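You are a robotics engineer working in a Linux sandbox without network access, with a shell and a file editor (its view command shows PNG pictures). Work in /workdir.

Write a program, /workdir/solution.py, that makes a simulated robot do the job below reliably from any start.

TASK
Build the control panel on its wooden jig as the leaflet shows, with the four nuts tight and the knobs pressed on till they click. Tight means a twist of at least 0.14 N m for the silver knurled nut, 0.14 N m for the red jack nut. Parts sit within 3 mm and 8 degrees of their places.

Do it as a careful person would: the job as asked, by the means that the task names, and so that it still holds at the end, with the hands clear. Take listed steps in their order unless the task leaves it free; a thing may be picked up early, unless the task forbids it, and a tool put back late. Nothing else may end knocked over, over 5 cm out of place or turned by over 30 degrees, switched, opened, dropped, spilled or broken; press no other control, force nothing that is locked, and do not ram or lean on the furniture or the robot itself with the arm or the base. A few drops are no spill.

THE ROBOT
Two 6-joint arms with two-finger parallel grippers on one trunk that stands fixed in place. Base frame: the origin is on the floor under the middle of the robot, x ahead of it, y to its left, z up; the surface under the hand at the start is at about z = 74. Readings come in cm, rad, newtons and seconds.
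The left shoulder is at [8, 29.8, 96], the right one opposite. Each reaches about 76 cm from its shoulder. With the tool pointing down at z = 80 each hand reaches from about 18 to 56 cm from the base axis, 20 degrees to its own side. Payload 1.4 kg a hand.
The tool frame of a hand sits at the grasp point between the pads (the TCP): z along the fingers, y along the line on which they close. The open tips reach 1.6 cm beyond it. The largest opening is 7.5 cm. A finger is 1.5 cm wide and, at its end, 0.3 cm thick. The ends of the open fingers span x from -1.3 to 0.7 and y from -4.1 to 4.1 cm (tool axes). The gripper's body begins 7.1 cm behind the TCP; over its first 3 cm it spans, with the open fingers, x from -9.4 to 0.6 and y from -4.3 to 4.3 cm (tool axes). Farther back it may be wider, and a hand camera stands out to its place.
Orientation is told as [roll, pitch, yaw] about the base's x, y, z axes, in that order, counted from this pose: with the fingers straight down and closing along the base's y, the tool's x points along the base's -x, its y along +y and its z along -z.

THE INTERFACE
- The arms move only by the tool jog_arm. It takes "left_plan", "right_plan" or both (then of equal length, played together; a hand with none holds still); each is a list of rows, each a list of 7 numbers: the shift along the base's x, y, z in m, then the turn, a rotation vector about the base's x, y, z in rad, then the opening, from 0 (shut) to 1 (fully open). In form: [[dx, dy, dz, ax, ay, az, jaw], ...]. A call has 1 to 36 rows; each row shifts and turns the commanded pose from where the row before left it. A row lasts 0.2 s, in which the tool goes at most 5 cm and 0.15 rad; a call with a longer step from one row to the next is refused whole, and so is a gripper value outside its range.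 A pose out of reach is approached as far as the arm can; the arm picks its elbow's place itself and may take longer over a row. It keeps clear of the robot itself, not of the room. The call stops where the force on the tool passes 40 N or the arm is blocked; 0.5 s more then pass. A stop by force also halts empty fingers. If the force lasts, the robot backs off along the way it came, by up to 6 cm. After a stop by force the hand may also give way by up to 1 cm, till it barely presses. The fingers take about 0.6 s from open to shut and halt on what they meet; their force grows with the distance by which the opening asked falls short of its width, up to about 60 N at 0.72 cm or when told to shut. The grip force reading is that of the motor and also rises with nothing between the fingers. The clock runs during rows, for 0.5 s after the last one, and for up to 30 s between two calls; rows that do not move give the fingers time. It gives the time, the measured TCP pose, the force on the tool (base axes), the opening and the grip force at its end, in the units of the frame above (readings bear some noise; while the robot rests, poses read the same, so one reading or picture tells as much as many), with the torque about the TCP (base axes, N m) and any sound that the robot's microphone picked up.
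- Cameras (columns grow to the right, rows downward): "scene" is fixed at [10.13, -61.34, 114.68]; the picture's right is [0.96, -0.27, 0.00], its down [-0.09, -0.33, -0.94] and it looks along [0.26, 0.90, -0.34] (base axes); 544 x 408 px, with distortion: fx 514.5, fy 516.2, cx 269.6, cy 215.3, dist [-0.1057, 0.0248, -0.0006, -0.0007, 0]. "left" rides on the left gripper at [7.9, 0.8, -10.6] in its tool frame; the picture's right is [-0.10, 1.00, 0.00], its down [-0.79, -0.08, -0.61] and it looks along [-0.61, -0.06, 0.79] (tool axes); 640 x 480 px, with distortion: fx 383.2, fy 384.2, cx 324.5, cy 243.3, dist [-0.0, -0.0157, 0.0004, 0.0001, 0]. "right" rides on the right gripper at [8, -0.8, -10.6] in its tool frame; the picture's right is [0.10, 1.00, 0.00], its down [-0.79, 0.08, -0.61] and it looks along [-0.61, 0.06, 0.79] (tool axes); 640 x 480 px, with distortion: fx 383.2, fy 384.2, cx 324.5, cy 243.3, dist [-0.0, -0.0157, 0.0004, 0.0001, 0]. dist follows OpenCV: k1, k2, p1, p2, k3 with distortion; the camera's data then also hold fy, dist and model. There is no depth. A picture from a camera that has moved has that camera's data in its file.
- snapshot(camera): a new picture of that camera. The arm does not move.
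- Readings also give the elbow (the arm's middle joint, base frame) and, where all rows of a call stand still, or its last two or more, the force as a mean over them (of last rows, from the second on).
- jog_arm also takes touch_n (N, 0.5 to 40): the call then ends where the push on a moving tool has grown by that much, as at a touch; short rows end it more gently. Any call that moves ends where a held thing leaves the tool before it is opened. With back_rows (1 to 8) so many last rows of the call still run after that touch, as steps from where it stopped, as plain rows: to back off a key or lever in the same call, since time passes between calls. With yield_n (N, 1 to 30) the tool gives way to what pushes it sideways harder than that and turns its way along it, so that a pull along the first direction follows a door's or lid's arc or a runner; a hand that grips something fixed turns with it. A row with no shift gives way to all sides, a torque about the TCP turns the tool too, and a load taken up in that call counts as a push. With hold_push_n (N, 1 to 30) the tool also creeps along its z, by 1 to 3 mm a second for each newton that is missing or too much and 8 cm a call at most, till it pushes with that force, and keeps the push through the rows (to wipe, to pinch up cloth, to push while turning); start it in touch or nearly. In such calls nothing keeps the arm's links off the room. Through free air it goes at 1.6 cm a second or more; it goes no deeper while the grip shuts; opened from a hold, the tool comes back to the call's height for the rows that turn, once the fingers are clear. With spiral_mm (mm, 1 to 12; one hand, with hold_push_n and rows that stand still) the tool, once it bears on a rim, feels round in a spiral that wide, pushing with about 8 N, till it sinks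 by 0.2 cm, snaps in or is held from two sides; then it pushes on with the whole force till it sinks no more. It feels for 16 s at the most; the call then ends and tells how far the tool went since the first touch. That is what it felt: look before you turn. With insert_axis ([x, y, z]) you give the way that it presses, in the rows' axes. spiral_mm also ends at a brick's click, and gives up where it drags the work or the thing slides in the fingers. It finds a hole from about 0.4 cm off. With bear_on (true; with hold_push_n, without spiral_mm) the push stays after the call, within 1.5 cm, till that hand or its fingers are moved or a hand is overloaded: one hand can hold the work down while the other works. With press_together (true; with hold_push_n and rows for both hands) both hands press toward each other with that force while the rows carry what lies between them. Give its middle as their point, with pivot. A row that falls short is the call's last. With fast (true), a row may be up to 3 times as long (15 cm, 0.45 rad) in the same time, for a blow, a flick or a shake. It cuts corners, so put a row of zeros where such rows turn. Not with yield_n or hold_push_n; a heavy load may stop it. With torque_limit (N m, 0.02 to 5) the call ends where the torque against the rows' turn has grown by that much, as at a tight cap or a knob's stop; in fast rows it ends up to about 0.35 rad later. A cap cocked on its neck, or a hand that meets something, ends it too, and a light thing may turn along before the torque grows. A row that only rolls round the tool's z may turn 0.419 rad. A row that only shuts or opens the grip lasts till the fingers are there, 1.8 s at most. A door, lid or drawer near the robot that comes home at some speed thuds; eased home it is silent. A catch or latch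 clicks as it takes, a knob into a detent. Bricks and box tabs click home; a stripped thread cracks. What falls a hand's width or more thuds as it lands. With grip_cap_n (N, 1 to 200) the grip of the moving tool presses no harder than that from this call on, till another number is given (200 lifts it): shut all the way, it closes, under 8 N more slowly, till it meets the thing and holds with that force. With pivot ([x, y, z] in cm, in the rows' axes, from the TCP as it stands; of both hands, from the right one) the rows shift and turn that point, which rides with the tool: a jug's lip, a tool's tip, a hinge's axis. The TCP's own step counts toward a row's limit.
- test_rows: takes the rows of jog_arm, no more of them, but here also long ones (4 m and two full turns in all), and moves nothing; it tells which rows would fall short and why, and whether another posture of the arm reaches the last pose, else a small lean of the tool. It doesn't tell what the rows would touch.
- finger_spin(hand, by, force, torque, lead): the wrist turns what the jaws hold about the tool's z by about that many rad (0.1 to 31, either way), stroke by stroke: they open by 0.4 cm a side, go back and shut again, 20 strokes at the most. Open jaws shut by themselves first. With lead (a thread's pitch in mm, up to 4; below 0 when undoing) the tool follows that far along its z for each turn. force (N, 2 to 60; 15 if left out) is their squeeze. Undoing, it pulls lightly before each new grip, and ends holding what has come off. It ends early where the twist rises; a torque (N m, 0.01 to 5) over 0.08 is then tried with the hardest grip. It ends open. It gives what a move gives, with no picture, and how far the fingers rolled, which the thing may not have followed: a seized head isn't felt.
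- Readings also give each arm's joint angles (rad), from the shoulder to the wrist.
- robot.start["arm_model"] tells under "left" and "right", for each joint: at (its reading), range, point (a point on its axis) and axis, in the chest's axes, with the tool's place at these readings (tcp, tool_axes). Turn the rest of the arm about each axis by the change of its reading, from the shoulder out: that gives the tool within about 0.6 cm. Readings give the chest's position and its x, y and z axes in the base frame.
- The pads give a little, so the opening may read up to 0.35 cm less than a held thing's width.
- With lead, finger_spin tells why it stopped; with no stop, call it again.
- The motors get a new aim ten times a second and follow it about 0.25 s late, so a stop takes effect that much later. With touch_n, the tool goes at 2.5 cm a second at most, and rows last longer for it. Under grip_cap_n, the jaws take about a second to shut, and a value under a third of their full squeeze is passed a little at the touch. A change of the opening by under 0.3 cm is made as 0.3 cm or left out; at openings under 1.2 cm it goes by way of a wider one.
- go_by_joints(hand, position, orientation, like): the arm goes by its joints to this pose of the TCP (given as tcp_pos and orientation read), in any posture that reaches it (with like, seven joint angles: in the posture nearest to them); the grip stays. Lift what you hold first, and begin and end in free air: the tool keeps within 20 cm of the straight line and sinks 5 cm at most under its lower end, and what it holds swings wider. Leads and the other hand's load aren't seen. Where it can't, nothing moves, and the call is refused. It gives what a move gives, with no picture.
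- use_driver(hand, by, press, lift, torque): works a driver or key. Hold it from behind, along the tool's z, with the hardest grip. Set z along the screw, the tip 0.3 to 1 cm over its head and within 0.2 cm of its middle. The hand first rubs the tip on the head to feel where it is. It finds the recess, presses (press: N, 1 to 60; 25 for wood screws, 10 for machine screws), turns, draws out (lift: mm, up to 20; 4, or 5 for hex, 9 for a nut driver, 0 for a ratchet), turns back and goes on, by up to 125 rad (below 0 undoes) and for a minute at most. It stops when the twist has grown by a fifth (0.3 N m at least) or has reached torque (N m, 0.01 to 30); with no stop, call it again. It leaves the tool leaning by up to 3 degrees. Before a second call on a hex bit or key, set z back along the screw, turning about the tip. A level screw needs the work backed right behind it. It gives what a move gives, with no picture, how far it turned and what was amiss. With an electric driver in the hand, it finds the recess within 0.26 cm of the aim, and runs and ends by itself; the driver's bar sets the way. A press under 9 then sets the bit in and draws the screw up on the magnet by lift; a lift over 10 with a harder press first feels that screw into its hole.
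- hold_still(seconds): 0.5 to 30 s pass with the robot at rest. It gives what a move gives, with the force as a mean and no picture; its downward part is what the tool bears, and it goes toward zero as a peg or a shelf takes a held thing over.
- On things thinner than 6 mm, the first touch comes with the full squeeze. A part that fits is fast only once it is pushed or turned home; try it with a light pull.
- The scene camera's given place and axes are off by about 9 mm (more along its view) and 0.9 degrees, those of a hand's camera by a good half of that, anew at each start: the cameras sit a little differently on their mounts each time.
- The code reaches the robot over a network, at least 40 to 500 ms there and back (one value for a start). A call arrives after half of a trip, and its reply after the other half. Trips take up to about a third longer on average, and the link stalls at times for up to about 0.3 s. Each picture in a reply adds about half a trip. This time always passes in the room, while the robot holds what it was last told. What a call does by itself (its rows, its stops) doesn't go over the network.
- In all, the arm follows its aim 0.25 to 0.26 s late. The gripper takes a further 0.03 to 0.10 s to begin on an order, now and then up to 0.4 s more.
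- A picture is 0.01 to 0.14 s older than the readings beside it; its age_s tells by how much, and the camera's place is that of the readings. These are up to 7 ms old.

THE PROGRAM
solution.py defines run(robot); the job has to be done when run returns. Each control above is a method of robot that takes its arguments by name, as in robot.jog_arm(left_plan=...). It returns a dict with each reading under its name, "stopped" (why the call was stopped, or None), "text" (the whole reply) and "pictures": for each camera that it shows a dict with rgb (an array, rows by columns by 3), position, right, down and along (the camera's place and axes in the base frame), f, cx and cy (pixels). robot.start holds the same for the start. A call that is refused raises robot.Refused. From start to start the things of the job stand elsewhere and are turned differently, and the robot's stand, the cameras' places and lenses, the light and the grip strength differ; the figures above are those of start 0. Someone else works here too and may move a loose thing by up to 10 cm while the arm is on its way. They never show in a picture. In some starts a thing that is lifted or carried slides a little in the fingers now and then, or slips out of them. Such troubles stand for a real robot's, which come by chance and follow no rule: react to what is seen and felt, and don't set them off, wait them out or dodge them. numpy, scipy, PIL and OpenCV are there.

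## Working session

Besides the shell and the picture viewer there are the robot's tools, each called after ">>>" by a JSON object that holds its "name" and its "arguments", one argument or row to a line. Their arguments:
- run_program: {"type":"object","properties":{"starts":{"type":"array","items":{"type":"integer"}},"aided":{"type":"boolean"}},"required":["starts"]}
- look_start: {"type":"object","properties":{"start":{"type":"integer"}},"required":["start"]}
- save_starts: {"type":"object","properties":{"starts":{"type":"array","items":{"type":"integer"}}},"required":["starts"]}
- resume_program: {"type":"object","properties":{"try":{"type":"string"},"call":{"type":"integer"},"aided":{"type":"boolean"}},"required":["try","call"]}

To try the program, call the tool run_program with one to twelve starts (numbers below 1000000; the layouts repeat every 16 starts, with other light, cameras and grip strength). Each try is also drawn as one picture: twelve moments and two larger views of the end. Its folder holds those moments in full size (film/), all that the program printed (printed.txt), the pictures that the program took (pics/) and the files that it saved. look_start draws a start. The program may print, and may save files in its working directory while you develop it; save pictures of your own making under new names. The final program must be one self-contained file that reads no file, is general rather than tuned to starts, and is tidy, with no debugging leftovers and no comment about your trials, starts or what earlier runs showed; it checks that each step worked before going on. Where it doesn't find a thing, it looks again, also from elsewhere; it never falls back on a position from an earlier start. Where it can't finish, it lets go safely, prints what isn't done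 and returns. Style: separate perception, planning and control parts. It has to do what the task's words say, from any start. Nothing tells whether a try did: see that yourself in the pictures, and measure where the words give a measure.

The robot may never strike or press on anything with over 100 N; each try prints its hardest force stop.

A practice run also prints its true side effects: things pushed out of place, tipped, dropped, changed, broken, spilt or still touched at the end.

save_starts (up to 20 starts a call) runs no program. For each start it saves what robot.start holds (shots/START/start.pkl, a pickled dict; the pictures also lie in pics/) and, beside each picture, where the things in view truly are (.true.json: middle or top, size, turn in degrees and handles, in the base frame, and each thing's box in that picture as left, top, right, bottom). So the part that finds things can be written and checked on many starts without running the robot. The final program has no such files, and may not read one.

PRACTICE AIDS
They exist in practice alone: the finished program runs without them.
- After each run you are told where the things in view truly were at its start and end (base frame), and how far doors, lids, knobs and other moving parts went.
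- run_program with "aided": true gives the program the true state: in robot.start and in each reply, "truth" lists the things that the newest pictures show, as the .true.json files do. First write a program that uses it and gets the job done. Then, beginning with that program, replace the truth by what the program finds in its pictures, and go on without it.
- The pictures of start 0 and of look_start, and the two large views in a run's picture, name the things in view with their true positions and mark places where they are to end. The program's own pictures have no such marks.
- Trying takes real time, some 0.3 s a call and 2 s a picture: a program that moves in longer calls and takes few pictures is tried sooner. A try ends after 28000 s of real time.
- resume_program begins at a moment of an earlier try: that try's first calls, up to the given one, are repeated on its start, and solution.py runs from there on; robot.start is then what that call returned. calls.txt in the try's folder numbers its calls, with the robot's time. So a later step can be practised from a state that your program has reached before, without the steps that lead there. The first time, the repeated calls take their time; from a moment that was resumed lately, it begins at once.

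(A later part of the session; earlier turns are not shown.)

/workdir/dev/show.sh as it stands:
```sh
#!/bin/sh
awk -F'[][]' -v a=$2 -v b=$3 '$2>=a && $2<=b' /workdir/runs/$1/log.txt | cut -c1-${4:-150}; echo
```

```bash
cd /workdir; dev/show.sh 042_start412 1380 1600 | grep -v "seated\|stroke 3.3" | head -50
```

```text
[1412] survey sil(1 -2)! red(6 7) kno(-11 18) kno(-0 -15) kno(13 3) missing
[1412] relay silver nut (0.9 -2.2 1.8) right cost 8.7 yaw 50 tilt 40 out(0.0 0.0 4.5)
[1414]  again 0.63 (0.07 -0.03 -0.02) jig 1 err(-0.0 0.0 0.8)
[1418]  down (-0.02 -0.00 0.09) F(-0 -1 2) M-0.04 o2.92
[1419]  shut F(-0 -1 0) M0.01 o1.66
[1420]  put down (-4.2 -19.7 -1.5)lean 105 tilt 35
[1422]  held 0.67/0.00 (-0.11 0.14 0.10)(1 1 -0) jig 0 (0.00 0.00 0.00) err(-0.1 0.3 0.5)
[1426]  down (-0.00 0.05 0.05) F(-0 1 2) M-0.03 o1.66
[1435]  stray sil (-4.0 -20.0 -1.6) ev 1.6 (-4.0 -19.7 -1.7)t90 true(-4.0 -19.7 -1.6)t90
[1435] relay silver nut (-4.2 -19.4 -1.7) right cost 2.3 yaw 120 tilt 30 out(0.0 0.0 4.5)
[1438]  again 0.75 (-0.03 -0.07 -0.05) jig 1 err(-0.3 0.3 0.3)
[1442]  down (0.01 -0.01 0.06) F(-0 1 0) M0.02 o2.90
[1443]  shut F(-1 -1 1) M-0.06 o1.70
[1444]  put down (-4.1 -19.9 -2.1)lean 25 tilt 35
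[1446]  held 0.84/0.00 (-0.00 0.00 0.01)(0 -0 -0) jig 0 (0.00 0.00 0.00) err(-0.1 0.2 0.0)
[1448]  down (0.04 0.05 -0.05) F(-0 -2 2) M0.00 o1.70
[1457]  stray sil (-4.0 -20.0 -1.8) ev 5.9 (-4.1 -19.9 -2.1)t0 true(-4.1 -19.8 -2.1)t0
[1457] pick silver nut (-4.1 -19.9 -2.5) left cost 0.9 yaw -159 tilt 0 out(0.0 0.0 4.5)
[1459]  again 0.75 (0.05 0.10 0.02) jig 0 err(0.0 0.0 0.0)
[1463]  down (0.02 -0.05 0.08) F(-1 1 1) M-0.05 o2.96
[1464]  shut F(-2 0 1) M0.00 o1.66
[1466]  held 0.70/0.00 (0.04 -0.01 -0.01)(-1 -2 -0) jig 0 (0.00 0.00 0.00) err(0.0 0.0 0.1)
[1470]  held 0.75/0.00 (0.00 0.00 0.00)(-0 0 -0) jig 1 (-0.03 -0.02 0.01) err(-0.0 0.0 0.0)
[1472]   load z2.30 (-0.00 0.03 0.08)(-0 0 -0) F(1 -0 -0) M-0.01 o1.66
[1474]  held 0.81/0.00 (-0.00 -0.00 -0.00)(0 -0 -0) jig 1 (-0.05 -0.02 0.01) err(-0.0 0.0 -0.0)
[1479]   load z1.40 (-0.02 -0.05 0.18)(0 0 0) F(-1 0 4) M0.02 o1.66
[1480]   stroke 1.29/1.30 F(1 -2 4) M0.03 o1.66
[1482] strokes ('left', np.float64(0.0), np.float64(3.3))
[1487]  down (0.05 0.02 0.11) F(0 1 1) M0.02 o2.86
[1543] STOP stopped in row 6 (left hand): the torque grew by the amount asked; the commanded pose is now the measured one
[1543]   stroke 0.57/3.32 F(-1 1 -0) M-0.11 o1.60
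[1549] STOP stopped in row 3 (left hand): the torque grew by the amount asked; the commanded pose is now the measured one
[1549]   stroke 0.03/1.20 F(2 -1 0) M0.00 o1.62
```

```bash
cd /workdir; ls; ls dev | head -100; wc -l src/*; cat dev/build.sh; cat solution.py | head -40
```

```text
bev0.py
crop.py
dev
kin0.py
kin1.py
mm.py
mont.py
pics
runs
sh.py
shots
solution.py
src
start0
tr.py
v
__pycache__
base0.py
build.sh
built_033.py
c1.py
c2.py
cal.py
ck_a.pkl
ck_b.pkl
ck_c.pkl
ck_d.pkl
ck_e.pkl
core1.py
d1.py
d2.py
d3.py
d3b.py
d4.py
d5.py
d6.py
drops.py
e1.py
e2.py
e3.py
e4.py
e40.py
e41.py
e42.py
e43.py
e44.py
e45.py
e46.py
e47.py
e48.py
e5.py
e6.py
e7.py
e8.py
e9.py
ed.py
exp.py
fake.py
fing1.py
fing2.py
fits.pkl
g1.py
g2.py
g3.py
g4.py
g5.py
guardD.pkl
h1.py
harness.py
inject.py
jig1.py
jig2.py
jig3.py
kin2.py
kin3.py
lib.py
o0.txt
o1.txt
ortho.png
p1.py
p2.py
p3.py
p4.py
p5.py
part1.py
part2.py
plate1.py
r1.py
rec.sh
rep.py
rows.pkl
s1.py
s2.py
s3.py
s4.py
s5.py
show.py
show.sh
sol_ck.py
sol_dev.py
sol_inj.py
src_ctx6
src_ctx7
t1.py
t2.py
t3.py
t4.py
t5.py
trace_.py
   154 src/10_geometry.py
   143 src/20_arm_model.py
   153 src/30_things.py
   291 src/40_views.py
    82 src/45_parts.py
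   243 src/50_search.py
   169 src/55_strays.py
   155 src/60_planning.py
   287 src/65_grips.py
   173 src/70_arm.py
   113 src/80_skills.py
   206 src/85_handling.py
   233 src/90_job.py
  2402 total
#!/bin/sh
cat /workdir/src/[0-9]*.py > /workdir/solution.py && python -c "import ast;ast.parse(open('/workdir/solution.py').read())" && wc -l /workdir/solution.py
import sys; sys.path.insert(0,'/workdir/dev')
import trace_ as T
def run(robot):
    b=T.start(robot,'/workdir/runs/041_start412/ck_1280.pkl');b.bench.whim=.25
    b.arms[0].state.update(robot.start)
    b.recover();step=list(b.steps())[8][1]
    step();b.park();print('ok')
```

```bash
cd /workdir; cat src/00* src/10_geometry* src/20_arm_model* src/30_things* 2>/dev/null
```

```text
"""Builds the guitar control panel on its jig: parts, plate, nuts, knobs.

Lengths are in cm and angles in rad. All places are told in the jig's frame: the origin is the
middle of the jig's top, x points away from the robot, y to its left and z up. Each arm is
calibrated against the jig from its own camera, so readings are never trusted on their own.
"""
from collections import Counter
from contextlib import suppress
from copy import copy
from dataclasses import dataclass, field, replace
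from functools import cache, cached_property, partial
from itertools import chain, islice, product

import cv2
import numpy as np
from scipy.spatial.transform import Rotation

# ======================================================================================
# Geometry
# ======================================================================================

UP = np.array([0.0, 0.0, 1.0])


def turn(vector):
    return cv2.Rodrigues(np.asarray(vector, float))[0]


def turn_about(axis, angle):
    """Rotations about the x, y or z axis (0, 1, 2) for an array of angles."""
    angle = np.asarray(angle, float)
    a, b = (axis + 1) % 3, (axis + 2) % 3
    out = np.zeros(angle.shape + (3, 3))
    out[..., axis, axis] = 1
    out[..., a, a] = out[..., b, b] = np.cos(angle)
    out[..., b, a] = np.sin(angle)
    out[..., a, b] = -np.sin(angle)
    return out


def pose(rotation=np.eye(3), place=(0, 0, 0)):
    rotation, place = np.asarray(rotation, float), np.asarray(place, float)
    out = np.zeros(np.broadcast_shapes(rotation.shape[:-2], place.shape[:-1]) + (4, 4))
    out[..., :3, :3], out[..., :3, 3], out[..., 3, 3] = rotation, place, 1
    return out


def shift(x=0.0, y=0.0, z=0.0):
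    return pose(place=(x, y, z))


def upright(place, yaw=0.0):
    return pose(turn_about(2, yaw), place)


def inverse(frame):
    return np.linalg.inv(frame)


def carry(frame, points):
    return np.asarray(points) @ frame[:3, :3].T + frame[:3, 3]


def twist(six):
    return pose(turn(six[3:6]), six[:3])


def untwist(frame):
    return np.concatenate([frame[..., :3, 3], Rotation.from_matrix(frame[..., :3, :3]).as_rotvec()], -1)


def turn_to(axis):
    """A rotation that takes z to this direction."""
    return turn_about(2, np.arctan2(axis[1], axis[0])) @ turn_about(1, np.arccos(np.clip(axis[2], -1, 1)))


def heading(frame):
    return np.arctan2(frame[..., 1, 0], frame[..., 0, 0])


def lean(frame):
    return np.arccos(np.clip(frame[..., 2, 2], -1, 1))


def is_at(frame, seat, tolerance=0.2):
    gap = untwist(inverse(seat) @ frame)
    return norm(gap[:3]) < tolerance and norm(gap[3:]) < 0.12


def wrap(angle):
    return (angle + np.pi) % (2 * np.pi) - np.pi


def norm(vector):
    return np.linalg.norm(vector, axis=-1)


def unit(vector):
    return vector / np.maximum(norm(vector), 1e-9)[..., None]


def hand_turn(yaw, tilt=0.0):
    """The tool pointing down, turned by yaw, its fingers tilted away from the camera's side."""
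    return turn_about(2, yaw) @ turn_about(1, np.pi - np.asarray(tilt))


def in_steps(start, end, stride, angle):
    """Poses along the straight way from start (left out) to end, at most so far and so much turned apart."""
    way, swing = end[:3, 3] - start[:3, 3], Rotation.from_matrix(end[:3, :3] @ start[:3, :3].T).as_rotvec()
    count = int(max(norm(way) / stride, norm(swing) / angle)) + 1
    part = np.arange(1, count + 1)[:, None] / count
    return pose(Rotation.from_rotvec(part * swing).as_matrix() @ start[:3, :3], start[:3, 3] + part * way)


def arc(middle, radius, first=0.0, last=2 * np.pi, z=0.0):
    angle = np.linspace(first, last, 49)
    rx, ry = np.broadcast_to(radius, 2)
    return np.c_[middle[0] + rx * np.cos(angle), middle[1] + ry * np.sin(angle), np.full(49, z)]


def along(corners, count):
    """Evenly spread points on a polyline, and its directions there."""
    corners = np.array(corners, float)
    corners = np.pad(corners, ((0, 0), (0, 3 - corners.shape[1])))
    run = np.r_[0, np.cumsum(norm(np.diff(corners, axis=0)))]
    where = (np.arange(count) + 0.5) / count * run[-1]

    def at(way):
        return np.stack([np.interp(way, run, column) for column in corners.T], -1)

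    return at(where), unit(at(where + 0.01) - at(where - 0.01))


def least_squares(misfit, guess, mean, information, weights=None, outlier=None, rounds=2):
    """Gauss-Newton with a Gaussian prior; misfits beyond `outlier` lose their weight."""
    values = np.array(guess, float)
    for _ in range(rounds):
        now = misfit(values)
        slope = np.stack([(misfit(values + step) - now) / 1e-5 for step in 1e-5 * np.eye(len(values))], 1)
        base = np.ones(len(now)) if weights is None else weights
        change = np.zeros(len(values))
        for _ in range(4 if outlier else 1):
            weight = base / (1 + ((now + slope @ change) / outlier) ** 2) ** 2 if outlier else base
            total = slope.T @ (slope * weight[:, None]) + information
            change = -np.linalg.solve(total, slope.T @ (weight * now) + information @ (values - mean))
        values = values + change
    return values, total


def spread(*sigmas):
    """The information matrix of independent errors."""
    return np.diag(np.hstack(sigmas).astype(float) ** -2)


# ======================================================================================
# The arm's model
# ======================================================================================

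JOINTS = [0, 1, 3, 4, 5, 6]
JOINT_LOW = np.array([-2.583, -1.536, 0.035, -1.536, 0.035, -2.059])
JOINT_HIGH = np.array([3.019, 2.059, 3.054, 1.536, 3.107, 2.059])
JOINT_STOPS = JOINT_HIGH - [0, 0, 0, 0.06, 0, 0]  # the true angles beyond which the joints don't follow
UPPER_ARM, FOREARM, FOREARM_KINK, WRIST_LINK = 26.4, 25.224, 0.2402, 7.4
HUB_TO_TCP = np.array([4.4, 0.0, 16.63])
FULL_OPENING = 7.5
TIP = 1.6
FINGER_FRONT = 0.6
FINGER_BACK = [(-0.516, 1.6), (-1.753, 0.236), (-2.889, -1.5), (-4.286, -3.5), (-6.6, -7.1)]  # x, z
FINGER_THICKNESS = [(0.265, 1.6), (0.743, -1.108), (1.192, -2.2), (1.731, -3.5), (3.4, -7.1)]  # y, z


def finger_section(z):
    """How far the finger reaches back (x) and how thick it is, at a z of the tool."""
    back, thick = np.array(FINGER_BACK)[::-1], np.array(FINGER_THICKNESS)[::-1]
    return np.interp(z, back[:, 1], back[:, 0]), np.interp(z, thick[:, 1], thick[:, 0])


class Linkage:
    """Closed-form kinematics of one arm in the robot's base frame."""

    def __init__(self, side, chest):
        self.sense = -1 if side == "left" else 1
        self.root = np.array(chest) + [6, -30 * self.sense, 0]
        swing = (-0.4958, -0.5472, 1.6008) if side == "left" else (-0.5332, -0.4831, 1.4148)
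        self.mount = pose(turn(swing), (7.95, -0.78 * self.sense, -10.63 if side == "left" else -10.77))

    def forward(self, q, stretch=(0, 0)):
        """The tool's pose, and the places of shoulder, elbow, wrist and hub."""
        pitch = np.cumsum(q[..., 1:4], -1) - [0, FOREARM_KINK, 0]
        links = np.array([UPPER_ARM + stretch[0], FOREARM + stretch[1], WRIST_LINK])
        steps = np.stack([links * np.sin(pitch), 0 * pitch, links * np.cos(pitch)], -1)
        steps = np.concatenate([np.broadcast_to([2.0, 0, 0], steps[..., :1, :].shape), steps], -2)
        slew = turn_about(2, self.sense * q[..., 0])
        places = self.root + np.cumsum(steps, -2) @ np.swapaxes(slew, -1, -2)
        axes = (slew @ turn_about(1, pitch[..., 2]) @ turn_about(0, self.sense * (q[..., 4] - np.pi / 2))
                @ turn_about(2, self.sense * q[..., 5]))
        return pose(axes, places[..., 3, :] + axes @ HUB_TO_TCP), places

    def backward(self, tool, stretch=(0, 0), least_bend=0.0):
        """Joint angles for tool poses; out of reach, the elbow keeps its least bend."""
        hub = tool[..., :3, 3] - tool[..., :3, :3] @ HUB_TO_TCP - self.root
        slew = np.arctan2(hub[..., 1], hub[..., 0])
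        axes = turn_about(2, -slew) @ tool[..., :3, :3]
        pitch = np.arctan2(axes[..., 0, 2], axes[..., 2, 2]) % (2 * np.pi)
        out = np.hypot(hub[..., 0], hub[..., 1]) - 2 - WRIST_LINK * np.sin(pitch)
        high = hub[..., 2] - WRIST_LINK * np.cos(pitch)
        upper, fore = UPPER_ARM + stretch[0], FOREARM + stretch[1]
        bend = np.arccos(np.clip((out ** 2 + high ** 2 - upper ** 2 - fore ** 2) / (2 * upper * fore), -1, 1))
        bend = np.maximum(bend, least_bend)
        shoulder = np.arctan2(out, high) - np.arctan2(fore * np.sin(bend), upper + fore * np.cos(bend))
        elbow = bend + FOREARM_KINK
        return np.stack([self.sense * slew, shoulder, elbow, pitch - shoulder - elbow,
                         np.pi / 2 - self.sense * np.arcsin(np.clip(axes[..., 1, 2], -1, 1)),
                         self.sense * np.arctan2(axes[..., 1, 0], axes[..., 1, 1])], -1)

    def levers(self, q):
        """Roughly how hard the arm's weight pulls on the four joints that bear it."""
        tool, places = self.forward(q * [0, 1, 1, 1, 1, 1])
        hand = tool[..., :3, 3] + tool[..., :3, :3] @ [-3.0, 0, -10]
        return np.stack([places[..., 2, 0] - 40, places[..., 2, 0] - places[..., 1, 0] - 20,
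                         hand[..., 0] - places[..., 2, 0], hand[..., 1] - places[..., 3, 1]], -1) / 20


class Calibration:
    """Where one arm truly is over the jig, learnt from its camera's sightings of the jig."""

    STAND, OFFSET, MOUNT, SAG, STRETCH, PLAY = (slice(0, 6), slice(6, 12), slice(12, 18),
                                                slice(18, 22), slice(22, 24), slice(24, 27))
    LOOSE_JOINTS = [0, 4, 5]

    def __init__(self, linkage):
        self.linkage = linkage
        self.mean = np.zeros(27)
        self.mean[:3] = 40, 0, 76.5
        self.information = spread(30, 30, 0.5, 0.015, 0.015, 0.2, 0.015, 0.02, 0.02, 0.07, 0.07, 0.07,
                                  [0.4] * 3, [0.006] * 3, [0.006] * 4, [0.25] * 2, [0.0015] * 3)
        self.values = self.mean.copy()
        self.sightings = []

    @property
    def stand(self):
        """The robot's base frame."""
        return inverse(twist(self.values[self.STAND]))

    @property
    def mount(self):
        return twist(self.values[self.MOUNT]) @ self.linkage.mount

    @property
    def limits(self):
        """The least and the greatest joint readings that the arm can get to."""
        offsets = self.values[self.OFFSET]
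        return np.maximum(JOINT_LOW, JOINT_LOW - offsets), np.minimum(JOINT_HIGH, JOINT_STOPS - offsets)

    def set_mount(self, values, information):
        self.mean[self.MOUNT] = self.values[self.MOUNT] = values
        self.information[self.MOUNT, self.MOUNT] = information

    def errors(self, q, play, values):
        error = np.broadcast_to(values[self.OFFSET], q.shape).copy()
        error[..., 1:5] += values[self.SAG] * self.linkage.levers(q)
        error[..., self.LOOSE_JOINTS] += values[self.PLAY] * play
        return error

    def forward(self, q, play=0.0, values=None):
        values = self.values if values is None else values
        tool, places = self.linkage.forward(q + self.errors(q, play, values), values[self.STRETCH])
        stand = inverse(twist(values[self.STAND]))
        return stand @ tool, carry(stand, places)

    def backward(self, tool, play=0.0, least_bend=0.28):
        true = self.linkage.backward(twist(self.values[self.STAND]) @ tool, self.values[self.STRETCH], least_bend)
        return true - self.errors(true - self.values[self.OFFSET], play, self.values)

    def slack(self, q):
        """How far joint readings are from the nearest limit, the stretched elbow included."""
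        low, high = self.limits
        room = np.minimum(q - low, high - q).min(-1)
        straight = FOREARM_KINK + max(0.0, -self.values[self.OFFSET][2])
        return np.minimum(room, (q[..., 2] - straight - 0.3) / 2)

    def learn(self, q, play, eye, covariance):
        """Takes in a camera pose over the jig; the covariance is that of the tool's pose."""
        steadiness = np.diag(np.r_[[0.03] * 3, [0.0012] * 3] ** 2)
        self.sightings.append((q, play, eye, np.linalg.inv(np.linalg.cholesky(covariance + steadiness))))
        q, play, eyes, whiten = (np.array(column) for column in zip(*self.sightings[-80:]))

        def misfit(values):
            seen = eyes @ inverse(twist(values[self.MOUNT]) @ self.linkage.mount)
            gap = untwist(inverse(self.forward(q, play, values)[0]) @ seen)
            return (whiten @ gap[..., None]).ravel()

        first = len(q) < 8
        self.values, _ = least_squares(misfit, self.values, self.mean, self.information,
                                       outlier=None if first else 6.0, rounds=4 if first else 1)


# ======================================================================================
# The things of the job
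# ======================================================================================

TABLE = -2.5
JIG_HALF = np.array([3.9, 10.0])
JIG_CORNER = 0.52
POCKET_DEPTH, SHAFT_TOP = 0.6, 3.0
POCKETS = np.array([[0.896, y, -POCKET_DEPTH] for y in (6.6, 2.2, -2.2, -6.6)])
POCKET_RADII = (1.266, 1.266, 1.266, 1.068)
SLOT_HALF_WIDTH, SLOT_LENGTH = 0.875, 2.46
LABEL_X = -2.796
VOL_STROKES = [[(-1.255, 0.382), (-1.017, -0.304)], [(-0.863, -0.292), (-0.623, 0.393)],
               arc((0.05, 0), (0.383, 0.412))[:, :2], [(0.763, 0.39), (0.763, -0.27)],
               [(0.88, -0.389), (1.32, -0.389)]]
TONE_STROKES = [[(-1.39, 0.286), (-0.88, 0.286)], [(-1.12, 0.18), (-1.12, -0.29)],
                arc((-0.419, 0), (0.292, 0.317))[:, :2], [(0.128, 0.1), (0.128, -0.29)],
                [(0.608, 0.29), (0.608, -0.1)], [(0.91, 0.24), (0.91, -0.24)],
                [(0.98, 0.296), (1.32, 0.296)], [(0.98, 0), (1.32, 0)], [(0.98, -0.303), (1.32, -0.303)]]
OUT_STROKES = [arc((-0.886, 0.01), (0.382, 0.411))[:, :2], [(-0.166, 0.39), (-0.166, -0.1)],
               [(0.46, -0.1), (0.46, 0.39)], [(0.68, 0.396), (1.39, 0.396)], [(1.057, 0.24), (1.057, -0.39)]]
LABELS = [VOL_STROKES, VOL_STROKES, TONE_STROKES, OUT_STROKES]


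@dataclass(frozen=True)
class Solid:
    """An upright prism: a box of half sizes `half` about `middle`, rounded off by `radius`."""
    radius: float
    low: float
    high: float
    half: tuple = (0.0, 0.0)
    middle: tuple = (0.0, 0.0)
    taper: float = 0.0

    def beside(self, points):
        offset = points[..., :2] - self.middle
        beyond = np.abs(offset) - self.half
        outside = norm(np.maximum(beyond, 0)) + np.minimum(beyond.max(-1), 0)
        return outside - self.radius - self.taper * np.clip(offset[..., 1], -self.half[1], self.half[1])

    def distance(self, points):
        beside = self.beside(points)
        above = np.maximum(points[..., 2] - self.high, self.low - points[..., 2])
        return np.hypot(np.maximum(beside, 0), np.maximum(above, 0)) + np.minimum(np.maximum(beside, above), 0)

    def blocks(self, points, eye, margin):
        """Whether the sight lines from the eye to the points pass through."""
        sight, to_middle = eye - points, np.array([*self.middle, (self.low + self.high) / 2]) - points
        reach, length = np.hypot(np.hypot(*self.half) + self.radius + 0.5, (self.high - self.low) / 2), norm(sight)
        nearest = (to_middle * sight).sum(1) / length ** 2
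        near = norm(to_middle - nearest[:, None] * sight) < reach
        if near.any():
            points, sight, nearest, reach = points[near], sight[near], nearest[near], reach / length[near]
            levels = np.sort(([self.low, self.high - 0.01] - points[:, 2:]) / (sight[:, 2:] + 1e-9), 1)
            enter, leave = np.maximum(levels[:, 0], nearest - reach).clip(0), np.minimum(levels[:, 1], nearest + reach)
            part = enter[:, None] + (leave - enter)[:, None] * np.linspace(0.03, 1, 12)
            beside = self.beside(points[:, None] + part[..., None] * sight[:, None])
            near[near] = (beside < margin).any(1) & (leave > enter + 1e-5) & (enter < 1)
        return near


@dataclass(frozen=True, eq=False)
class Kind:
    """A kind of thing. Round ones stand on their origin, with a tab toward -x if they have one."""
    name: str
    solids: tuple
    rings: tuple = ()
    radius: float = 0.0
    height: float = 0.0
    has_tab: bool = False

    @property
    def width(self):
        """What the fingers take between them."""
        return 2 * self.radius

    @property
    def middle(self):
        return self.height / 2 * UP

    @cached_property
    def extent(self):
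        """How far it reaches from its origin."""
        return max(np.hypot(norm(np.abs(solid.middle) + solid.half) + solid.radius, max(solid.high, -solid.low))
                   for solid in self.solids)


TAB = (Solid(0, 0.1, 0.31, (0.6, 0.8), (-1.45, 0)), Solid(0, 0.3, 0.43, (0.35, 0.7), (-2.0, 0)))
POT = dict(solids=(Solid(1.2, 0, 1.4), Solid(0.435, 1.4, 2.0), Solid(0.3, 2.0, 3.55)) + TAB,
           rings=((1.2, 0.1), (1.2, 1.4), (0.435, 1.4), (0.435, 2.0), (0.21, 3.6)), radius=1.2, height=3.6, has_tab=True)
VOLUME = Kind("volume potentiometer", **POT)
TONE = Kind("tone potentiometer", **POT)
JACK = Kind("jack socket", (Solid(0.99, 0, 1.4), Solid(0.465, 1.4, 2.1)) + TAB,
            ((0.99, 0.1), (0.99, 1.4), (0.465, 1.4), (0.465, 2.1), (0.272, 2.1)), 0.99, 2.1, True)
SILVER_NUT = Kind("silver nut", (Solid(0.85, 0, 0.8),), ((0.85, 0), (0.85, 0.8), (0.467, 0.8)), 0.85, 0.8)
RED_NUT = Kind("red nut", (Solid(1.05, 0, 0.8),), ((1.05, 0), (1.05, 0.8), (0.463, 0.8)), 1.05, 0.8)
KNOB = Kind("knob", (Solid(1.34, 0, 0.2), Solid(0.96, 0.45, 1.8)), ((1.346, 0), (0.711, 1.89)), 0.96, 1.9)
PLATE_HOLES = np.array([[0.0, y, 0.0] for y in (6.6, 2.2, -2.2, -6.6)])
PLATE_THICKNESS = 0.2
PLATE = Kind("plate", (Solid(1.78, -PLATE_THICKNESS, 0, (0, 7.1), (0, -0.31), 0.0423),), radius=1.9)
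JIG = Kind("jig", (Solid(JIG_CORNER, TABLE, 0, tuple(JIG_HALF - JIG_CORNER)),))
REST = Kind("plate rest", tuple(Solid(0, TABLE, TABLE + 1.0, (2.4, 0.4), (-11.2, y)) for y in (4.5, -4.5))
            + (Solid(0, TABLE, TABLE + 0.4, (0.8, 5.6), (-11.2, 0)),))
KIT = {VOLUME: 2, TONE: 1, JACK: 1, PLATE: 1, SILVER_NUT: 3, RED_NUT: 1, KNOB: 3}
NUTS = (SILVER_NUT, RED_NUT)
REST_TOP = np.array([-11.2, 0, TABLE + 1.0])


@dataclass(eq=False)
class Thing:
    kind: Kind
    frame: np.ndarray = field(default_factory=lambda: np.eye(4))

    @property
    def place(self):
        return self.frame[:3, 3]

    @property
    def is_stray(self):
        """Whether it is a round part that doesn't stand on the table."""
        return self.kind is not PLATE and (lean(self.frame) > 0.01 or self.place[2] > TABLE + 0.01)

    def distance(self, points):
        local = carry(inverse(self.frame), points)
        return np.min([solid.distance(local) for solid in self.kind.solids], 0)


def lying(kind, spot, yaw):
    """The pose of a thing that lies on a level surface."""
    return upright(spot + (PLATE_THICKNESS if kind is PLATE else 0) * UP, yaw)


def turned_over(kind, frame):
    return frame @ pose(turn_about(0, np.pi), 2 * kind.middle)


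def rims(kind):
    """Points on the rims of a round part."""
    return np.vstack([arc((0, 0), solid.radius, z=z) for solid in kind.solids if solid.radius
                      for z in (solid.low, solid.high)])


def hidden(points, eye, things, margin=0.0):
    """Which points the things hide from the eye."""
    covered = np.zeros(len(points), bool)
    for thing in things:
        back = inverse(thing.frame)
        local, local_eye = carry(back, points), carry(back, eye)
        for solid in thing.kind.solids:
            covered |= solid.blocks(local, local_eye, margin)
    return covered
```

```bash
cd /workdir; cat src/40_views.py src/45_parts.py
```

```text
# ======================================================================================
# Perception: pictures and edges
# ======================================================================================

BRIGHT_LEFT, BRIGHT_RIGHT, DARK_LINE, ANY_STEP = 1, -1, 0, 2


@dataclass
class Edges:
    """Points on a model's edges, with direction, look and the group that each belongs to."""
    points: np.ndarray
    directions: np.ndarray
    looks: np.ndarray
    groups: np.ndarray

    @classmethod
    def of(cls, pieces):
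        """From pieces (polyline, number of points, look, group)."""
        points, directions = zip(*[along(line, count) for line, count, _, _ in pieces])
        counts = [piece[1] for piece in pieces]
        return cls(np.vstack(points), np.vstack(directions),
                   np.repeat([piece[2] for piece in pieces], counts),
                   np.repeat([piece[3] for piece in pieces], counts))

    def __getitem__(self, chosen):
        return Edges(*(column[chosen] for column in vars(self).values()))

    def __add__(self, other):
        return Edges(*map(np.concatenate, zip(vars(self).values(), vars(other).values())))


class View:
    """A hand camera's picture, with the camera's pose (eye) and the tool's."""

    def __init__(self, shot):
        self.rgb = shot["rgb"].astype(np.float32)
        self.focal = np.array([shot["f"], shot["fy"]])
        self.middle = np.array([shot["cx"], shot["cy"]])
        self.distortion = np.array(shot["dist"], float)
        axes = Rotation.from_matrix(np.array([shot["right"], shot["down"], shot["along"]]).T)
        self.told = pose(axes.as_matrix(), shot["position"])
        self.grey = cv2.GaussianBlur(self.rgb @ np.float32([0.5, 0.5, 0]), (0, 0), 0.6)
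        self.free = np.ones(self.grey.shape, np.uint8)
        self.eye = self.tool = np.eye(4)
        self.on_jig = False

    @cached_property
    def shades(self):
        """The colours as logarithms, in which an edge is as strong in shadow as in light."""
        return np.log(cv2.GaussianBlur(self.rgb, (0, 0), 0.6) + 25)

    def pixels(self, points, eye=None):
        local = carry(inverse(self.eye if eye is None else eye), points)
        depth = np.maximum(local[..., 2], 0.5)
        x, y = local[..., 0] / depth, local[..., 1] / depth
        k1, k2, p1, p2, k3 = self.distortion
        r2 = np.minimum(x * x + y * y, 2.0)
        radial = 1 + r2 * (k1 + r2 * (k2 + r2 * k3))
        bent = [x * radial + 2 * p1 * x * y + p2 * (r2 + 2 * x * x),
                y * radial + p1 * (r2 + 2 * y * y) + 2 * p2 * x * y]
        return np.stack(bent, -1) * self.focal + self.middle

    @staticmethod
    def sample(image, pixels):
        pixels = pixels.astype(np.float32)
        return cv2.remap(image, pixels[..., 0], pixels[..., 1], cv2.INTER_LINEAR, borderMode=cv2.BORDER_REPLICATE)

    def sees(self, pixels, rim=3):
        size = np.array(self.grey.shape[::-1])
        index = np.clip(np.round(pixels), 0, size - 1).astype(int)
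        inside = ((pixels > rim) & (pixels < size - 1 - rim)).all(-1)
        return inside & (self.free[index[..., 1], index[..., 0]] > 0)

    def mask_fingers(self, mount, opening):
        self.free[:] = 1
        self.free[375:] = 0
        heights = np.array([1.6, 0.24, -1.1, -2.2, -3.5, -7.1])
        back, thick = finger_section(heights)
        for side in (1, -1):
            corners = np.array([[(x, side * (opening / 2 + y), z) for x in (b, FINGER_FRONT) for y in (0, t)]
                                for z, b, t in zip(heights, back, thick)])
            pixels = np.round(self.pixels(corners, mount)).astype(np.int32)
            for k in range(len(heights) - 1):
                cv2.fillConvexPoly(self.free, cv2.convexHull(pixels[k:k + 2].reshape(-1, 2)), 0)
        self.free = cv2.erode(self.free, np.ones((7, 7), np.uint8))

    def project(self, edges, eye):
        """Edge points in the picture and the normals to their left."""
        pixels = self.pixels(edges.points, eye)
        ahead = unit(self.pixels(edges.points + 0.02 * edges.directions, eye) - pixels)
        return pixels, np.stack([ahead[:, 1], -ahead[:, 0]], -1)

    def search(self, pixels, normals, looks, reach):
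        """The best matching edge within reach of each pixel along its normal, and its strength."""
        steps = np.arange(-reach - 3, reach + 3.01, 0.5)
        spots = pixels[:, None] + steps[None, :, None] * normals[:, None]
        sideways = normals[:, None, ::-1] * [1, -1]
        if (looks == ANY_STEP).all():
            line = sum(self.sample(self.rgb, spots + k * sideways) for k in (-1, 0, 1)) / 3
            response = norm(line[:, 8:-4] - line[:, 4:-8]) * 0.75
        else:
            line = sum(self.sample(self.grey, spots + k * sideways) for k in (-1, 0, 1)) / 3
            response = np.where(looks[:, None] == DARK_LINE, (line[:, 2:-10] + line[:, 10:-2]) / 2 - line[:, 6:-6],
                                (line[:, 8:-4] - line[:, 4:-8]) * looks[:, None])
        steps = steps[7:-7]
        peaks = (response[:, 1:-1] >= response[:, 2:]) & (response[:, 1:-1] >= response[:, :-2])
        best = np.argmax(peaks * response[:, 1:-1] * np.exp(-0.8 * (steps / reach) ** 2), 1)
        row = np.arange(len(best))
        before, top, after = (response[row, best + k] for k in range(3))
        found = peaks[row, best] & (top > 0)
        offset = steps[best] + 0.25 * (before - after) / np.minimum(before - 2 * top + after, -1e-6) * found
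        return pixels + offset[:, None] * normals, np.where(found, top, 0)


@dataclass
class Fit:
    """The outcome of laying a model's edges on pictures."""
    frame: np.ndarray
    values: np.ndarray
    information: np.ndarray
    groups: np.ndarray
    matched: np.ndarray

    def share(self, *groups):
        chosen = np.isin(self.groups, groups) if groups else np.ones(len(self.groups), bool)
        return self.matched[chosen].sum() / (chosen.sum() + 2)


def fit_edges(views, edges_in, frame_of, information, reaches, guess=None, strong=40.0):
    """Moves a model till its edges lie on those in the views.

    frame_of(values) is the model's pose, with values zero by prior; edges_in(view, frame, reach)
    gives the edges to look for. Bright things bleed over their edges, so a swell is fitted too.
    """
    count = len(information)
    values = np.r_[np.zeros(count) if guess is None else guess, 0.0]
    prior = np.pad(information, (0, 1))
    prior[-1, -1] = 0.3 ** -2
    for reach in reaches:
        frame, found = frame_of(values[:count]), []
        for view in views:
            edges = edges_in(view, frame, reach)
            pixels, normals = view.project(edges, inverse(frame) @ view.eye)
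            seen = view.sees(pixels)
            if seen.sum() >= 4:
                edges, normals = edges[seen], normals[seen]
                found.append((view, edges, normals) + view.search(pixels[seen], normals, edges.looks, reach))
        if not found:
            return Fit(frame, values[:count], information, np.zeros(0, int), np.zeros(0, bool))
        strength = np.concatenate([entry[4] for entry in found])
        weights = np.clip(strength / strong, 0, 1) ** 2 * (strength > 0.2 * strong)

        def misfit(trial):
            back = inverse(frame_of(trial[:count]))
            return np.concatenate([((view.pixels(edges.points, back @ view.eye) - targets) * normals).sum(1)
                                   - trial[-1] * (edges.looks % 2 * edges.looks)
                                   for view, edges, normals, targets, _ in found])

        values, total = least_squares(misfit, values, 0 * values, prior, weights, max(0.7, 0.6 * reach))
    matched = (np.abs(misfit(values)) < 0.9) & (weights > 0.08)
    return Fit(frame_of(values[:count]), values[:count], inverse(inverse(total)[:count, :count]),
               np.concatenate([entry[1].groups for entry in found]), matched)


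# ======================================================================================
# Perception: the fingers and the jig
# ======================================================================================

def finger_edges(opening):
    """The outline of both fingers as their own camera sees it, in the tool's frame."""
    pieces = []
    back, thick = FINGER_BACK[:4], FINGER_THICKNESS[:4]
    lines = [([(FINGER_FRONT, 0.05, TIP), (FINGER_FRONT, thick[0][0] - 0.05, TIP)], 8),
             ([(back[0][0], 0, TIP), (FINGER_FRONT - 0.05, 0, TIP)], 8)]
    for k in range(3):
        lines.append(([(x, 0, z) for x, z in (back[k + 1], back[k])], 12))
        lines.append(([(FINGER_FRONT, y, z) for y, z in thick[k:k + 2]], 16))
    for side in (1, -1):
        pieces += [((np.array(line) + [0, opening / 2 + 0.013, 0]) * [1, side, 1], count, side, side)
                   for line, count in lines]
    return Edges.of(pieces)


def find_mount(view, nominal):
    """How the camera sits on the hand, from a picture of the open fingers."""
    edges = finger_edges(FULL_OPENING)
    information = spread([0.4] * 3, [0.006] * 3)
    view.eye = nominal
    pixels, normals = view.project(edges, nominal)
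    image = cv2.GaussianBlur(np.log(view.rgb.max(2) + 20), (0, 0), 1.5)
    slides = np.stack(np.meshgrid(*[np.arange(-52, 53, 1.5)] * 2), -1).reshape(-1, 1, 2)
    near_tip = edges.points[:, 2] > 0.3
    for side in (1, -1):
        own = edges.groups == side
        outward = 4 * normals[own] * edges.looks[own, None]
        step = view.sample(image, pixels[own] + slides + outward) - view.sample(image, pixels[own] + slides - outward)
        pixels[own] += slides[(step.clip(-0.7, 0.7) @ (1 + 2 * near_tip[own])).argmax()]
    guess, _ = least_squares(lambda six: (view.pixels(edges.points, twist(six) @ nominal) - pixels)[near_tip].ravel() / 4,
                             np.zeros(6), np.zeros(6), information, rounds=3)
    return fit_edges([view], lambda *_: edges, lambda six: inverse(twist(six)), information, (8, 5, 3, 2, 2), guess, 30)


OUTLINE, LETTERS, FIRST_POCKET = 0, 1, 2


def jig_edges():
    (long_x, long_y), pieces = JIG_HALF, []
    inner = JIG_HALF - JIG_CORNER
    for k, corner in enumerate([(1, 1), (-1, 1), (-1, -1), (1, -1)]):
        pieces.append((arc(inner * corner, JIG_CORNER, k * np.pi / 2, (k + 1) * np.pi / 2), 4, BRIGHT_LEFT, OUTLINE))
    for side in (1, -1):
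        pieces.append((side * np.array([(long_x, -inner[1]), (long_x, inner[1])]), 80, BRIGHT_LEFT, OUTLINE))
        pieces.append((side * np.array([(inner[0], long_y), (-inner[0], long_y)]), 30, BRIGHT_LEFT, OUTLINE))
    for k, ((x, y, _), radius, strokes) in enumerate(zip(POCKETS, POCKET_RADII, LABELS)):
        half, end = SLOT_HALF_WIDTH, x - SLOT_LENGTH
        sweep, neck = np.pi - np.arcsin(half / radius) - 0.1, x - np.sqrt(radius ** 2 - half ** 2) - 0.1
        rim = [(arc((x, y), radius, -sweep, sweep), 28), ([(neck, y + half), (end + 0.1, y + half)], 7),
               ([(end, y + half - 0.1), (end, y - half + 0.1)], 7), ([(end + 0.1, y - half), (neck, y - half)], 7)]
        pieces += [(line, count, BRIGHT_RIGHT, FIRST_POCKET + k) for line, count in rim]
        for stroke in map(np.array, strokes):
            pieces.append((np.c_[LABEL_X + stroke[:, 1], y - stroke[:, 0]], 12 if len(stroke) > 2 else 4,
                           DARK_LINE, LETTERS))
    return Edges.of(pieces)


JIG_EDGES = jig_edges()


def track_jig(view, doubt, covers=(), strict=False):
    """Corrects the view's pose on the jig's edges. Gives the tool's covariance, or None."""
    tool, eye = view.tool, view.eye
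    shown = JIG_EDGES[~hidden(JIG_EDGES.points, eye[:3, 3], covers, margin=0.15)]

    def edges_in(_view, _frame, reach):
        return shown[(shown.groups == OUTLINE) | (reach < 5) | ((shown.groups != LETTERS) & (reach < 8))]

    def frame_of(six):
        return tool @ inverse(twist(six)) @ inverse(tool)

    pixels = 383 * doubt / norm(eye[:3, 3])
    reaches = [reach for reach in (32, 20, 12, 7) if reach < 3.5 * pixels] + [4, 3, 2]
    fit = fit_edges([view], edges_in, frame_of, spread([doubt] * 3, [0.06 * doubt] * 3), reaches)
    inner = fit.share(*range(LETTERS, FIRST_POCKET + 4))
    if fit.matched.sum() < 70 or fit.share(OUTLINE) < 0.55 or inner < 0.4:
        return None
    if strict and (fit.matched.sum() < 220 or fit.share(LETTERS) < 0.45):
        return None
    view.eye, view.tool = inverse(fit.frame) @ eye, inverse(fit.frame) @ tool
    return inverse(fit.information)


def jig_guesses(view):
    """Poses, in the view's frame of reference, where a block of wood of the jig's size lies on the mat."""
    cell = 0.3
    ground = np.stack(np.meshgrid(np.arange(-25, 30, cell), np.arange(-40, 40, cell), [TABLE / 2], indexing="ij"), -1)
    ground = ground[:, :, 0]
    pixels = view.pixels(ground)
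    seen, colour = view.sees(pixels), view.sample(view.rgb, pixels)
    if seen.sum() < 2000:
        return []
    warmth = (colour[..., 0] - colour[..., 2]) / (colour[..., 0] + colour[..., 2] + 20)
    wood = np.clip((warmth - np.percentile(warmth[seen], 8) - 0.08) / 0.12, 0, 1)
    wood = ((2 * wood - 1) * seen).astype(np.float32)
    grid = np.stack(np.meshgrid(np.arange(-36, 37) * cell, np.arange(-48, 49) * cell, indexing="ij"), -1)
    yaws, scores = np.radians(np.arange(-27, 28, 3)), []
    for yaw in yaws:
        beyond = (np.abs(grid @ turn_about(2, yaw)[:2, :2]) - JIG_HALF).max(-1)
        inside, around = beyond < 0, (beyond > 0.6) & (beyond < 2.6)
        means = [cv2.filter2D(wood, -1, (part / part.sum()).astype(np.float32), borderType=cv2.BORDER_CONSTANT)
                 for part in (inside, around)]
        scores.append(means[0].clip(0) * (-means[1]).clip(0))
    scores, guesses = np.array(scores), []
    while len(guesses) < 3 and scores.max() > 0.12:
        k, i, j = np.unravel_index(scores.argmax(), scores.shape)
        guesses.append(upright(np.r_[ground[i, j, :2], 0], yaws[k]))
        scores[:, max(i - 8, 0):i + 9, max(j - 8, 0):j + 9] = 0
    return guesses


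def find_jig(view):
    """Looks for the jig anywhere in the view; as track_jig."""
    eye, tool = view.eye, view.tool
    for guess in jig_guesses(view):
        view.eye, view.tool = inverse(guess) @ eye, inverse(guess) @ tool
        covariance = track_jig(view, 1.5, strict=True)
        if covariance is not None:
            return covariance
    view.eye, view.tool = eye, tool
    return None


# ======================================================================================
# Perception: the loose parts
# ======================================================================================

FIRST_HOLE, FLANK, TAB_EDGE = 4, 10, 11
TIPPED = 0.5  # the lean from which on a part no longer counts as upright


def fixed_edges(kind):
    """The edges of a part that don't depend on where it is seen from."""
    if kind is PLATE:
        body = kind.solids[0]
        wide, narrow = body.middle[1] + body.half[1], body.middle[1] - body.half[1]
        flare = np.arcsin(body.taper)
        head = arc((0, wide), body.radius + body.taper * body.half[1], -flare, np.pi + flare)
        tail = arc((0, narrow), body.radius - body.taper * body.half[1], np.pi + flare, 2 * np.pi - flare)
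        lines = [(head, 30, 0), (tail, 24, 1), ([head[-1], tail[0]], 50, 2), ([tail[-1], head[0]], 50, 3)]
        lines += [(arc(hole, 0.51), 16, FIRST_HOLE + k) for k, hole in enumerate(PLATE_HOLES)]
    else:
        lines = [(arc((0, 0), radius, z=z), 36 if radius > 0.6 else 20, k) for k, (radius, z) in enumerate(kind.rings)]
    if kind.has_tab:
        lines += [([(-1.0, y, 0.31), (-2.05, y, 0.31)], 5, TAB_EDGE) for y in (0.8, -0.8)]
        for y in (-0.552, 0, 0.552):
            lines += [([(-1.7, y + s, 0.43), (-2.3, y + s, 0.43)], 3, TAB_EDGE) for s in (0.15, -0.15)]
            lines += [([(x, y - 0.07, 0.43), (x, y + 0.07, 0.43)], 2, TAB_EDGE) for x in (-1.645, -2.355)]
    looks = {0: BRIGHT_RIGHT, 1: BRIGHT_LEFT} if kind is KNOB else {}
    return Edges.of([(line, count, looks.get(group, ANY_STEP), group) for line, count, group in lines])


def tipped_edges(kind):
    """The edges of a round part that show from the side and from below."""
    rings = {KNOB: ((1.346, 0), (1.346, 0.2), (0.92, 1.8))}.get(kind, kind.rings + ((0.53, 0),) * (kind in NUTS))
    pieces = [(arc((0, 0), radius, z=z), 36 if radius > 0.6 else 20, ANY_STEP, k) for k, (radius, z) in enumerate(rings)]
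    for z in (0.1, 0.31) if kind.has_tab else ():
        corners = [(-0.8, 0.8, z), (-2.05, 0.8, z), (-2.05, -0.8, z), (-0.8, -0.8, z)]
        pieces += [(line, 6, ANY_STEP, TAB_EDGE) for line in zip(corners, corners[1:])]
    return Edges.of(pieces)


FIXED_EDGES = {kind: fixed_edges(kind) for kind in KIT}
TIPPED_EDGES = {kind: tipped_edges(kind) for kind in KIT if kind is not PLATE}


def flank_edges(kind, eye, looks):
    """The straight outlines of a part's cylinders, for an eye in the part's frame."""
    pieces = []
    for solid in kind.solids:
        if solid.half == (0, 0) and solid.high - solid.low > 0.35:
            swing = np.arccos(solid.radius / norm(eye[:2]))
            for angle, look in zip(np.arctan2(eye[1], eye[0]) + np.array([swing, -swing]), looks):
                spot = solid.radius * np.cos(angle), solid.radius * np.sin(angle)
                pieces.append(([spot + (solid.low,), spot + (solid.high,)], 6, look, FLANK))
    return Edges.of(pieces)


def part_edges(kind, frame, eye, covers=(), tipped=False):
    """The edges of a part that can be seen from the eye. Of a tipped knob, only the outline shows."""
    local = carry(inverse(frame), eye)
    edges, looks = FIXED_EDGES[kind], (ANY_STEP, ANY_STEP)
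    if kind is PLATE:
        outward = np.cross(edges.directions, UP) * np.where(edges.groups < FIRST_HOLE, 1, -1)[:, None]
        side_shows = ((local - edges.points) * outward).sum(1) > 0
        edges = replace(edges, points=edges.points - np.outer(side_shows, UP) * PLATE_THICKNESS * 0.6)
    else:
        if tipped or lean(frame) > TIPPED:
            edges = TIPPED_EDGES[kind]
            if kind is KNOB:
                edges = edges[~hidden(edges.points, 10 * (kind.middle - local), [Thing(kind)], margin=-0.05)]
        elif kind is KNOB:
            looks = BRIGHT_RIGHT, BRIGHT_LEFT
        if norm(local[:2]) > 2:
            edges = edges + flank_edges(kind, local, looks)
        edges = edges[~hidden(edges.points, local, [Thing(kind)], margin=-0.05 if kind is KNOB else -0.02)]
    return edges[~hidden(carry(frame, edges.points), eye, covers, margin=0.05)]


def fit_part(kind, frame, views, information, reaches, covers=(), strong=40.0):
    """Fits a part's pose; the prior is on its shift and turn in its own frame."""
    return fit_edges(views, lambda view, now, _: part_edges(kind, now, view.eye[:3, 3], covers),
                     lambda six: frame @ twist(six), information, reaches, strong=strong)
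```

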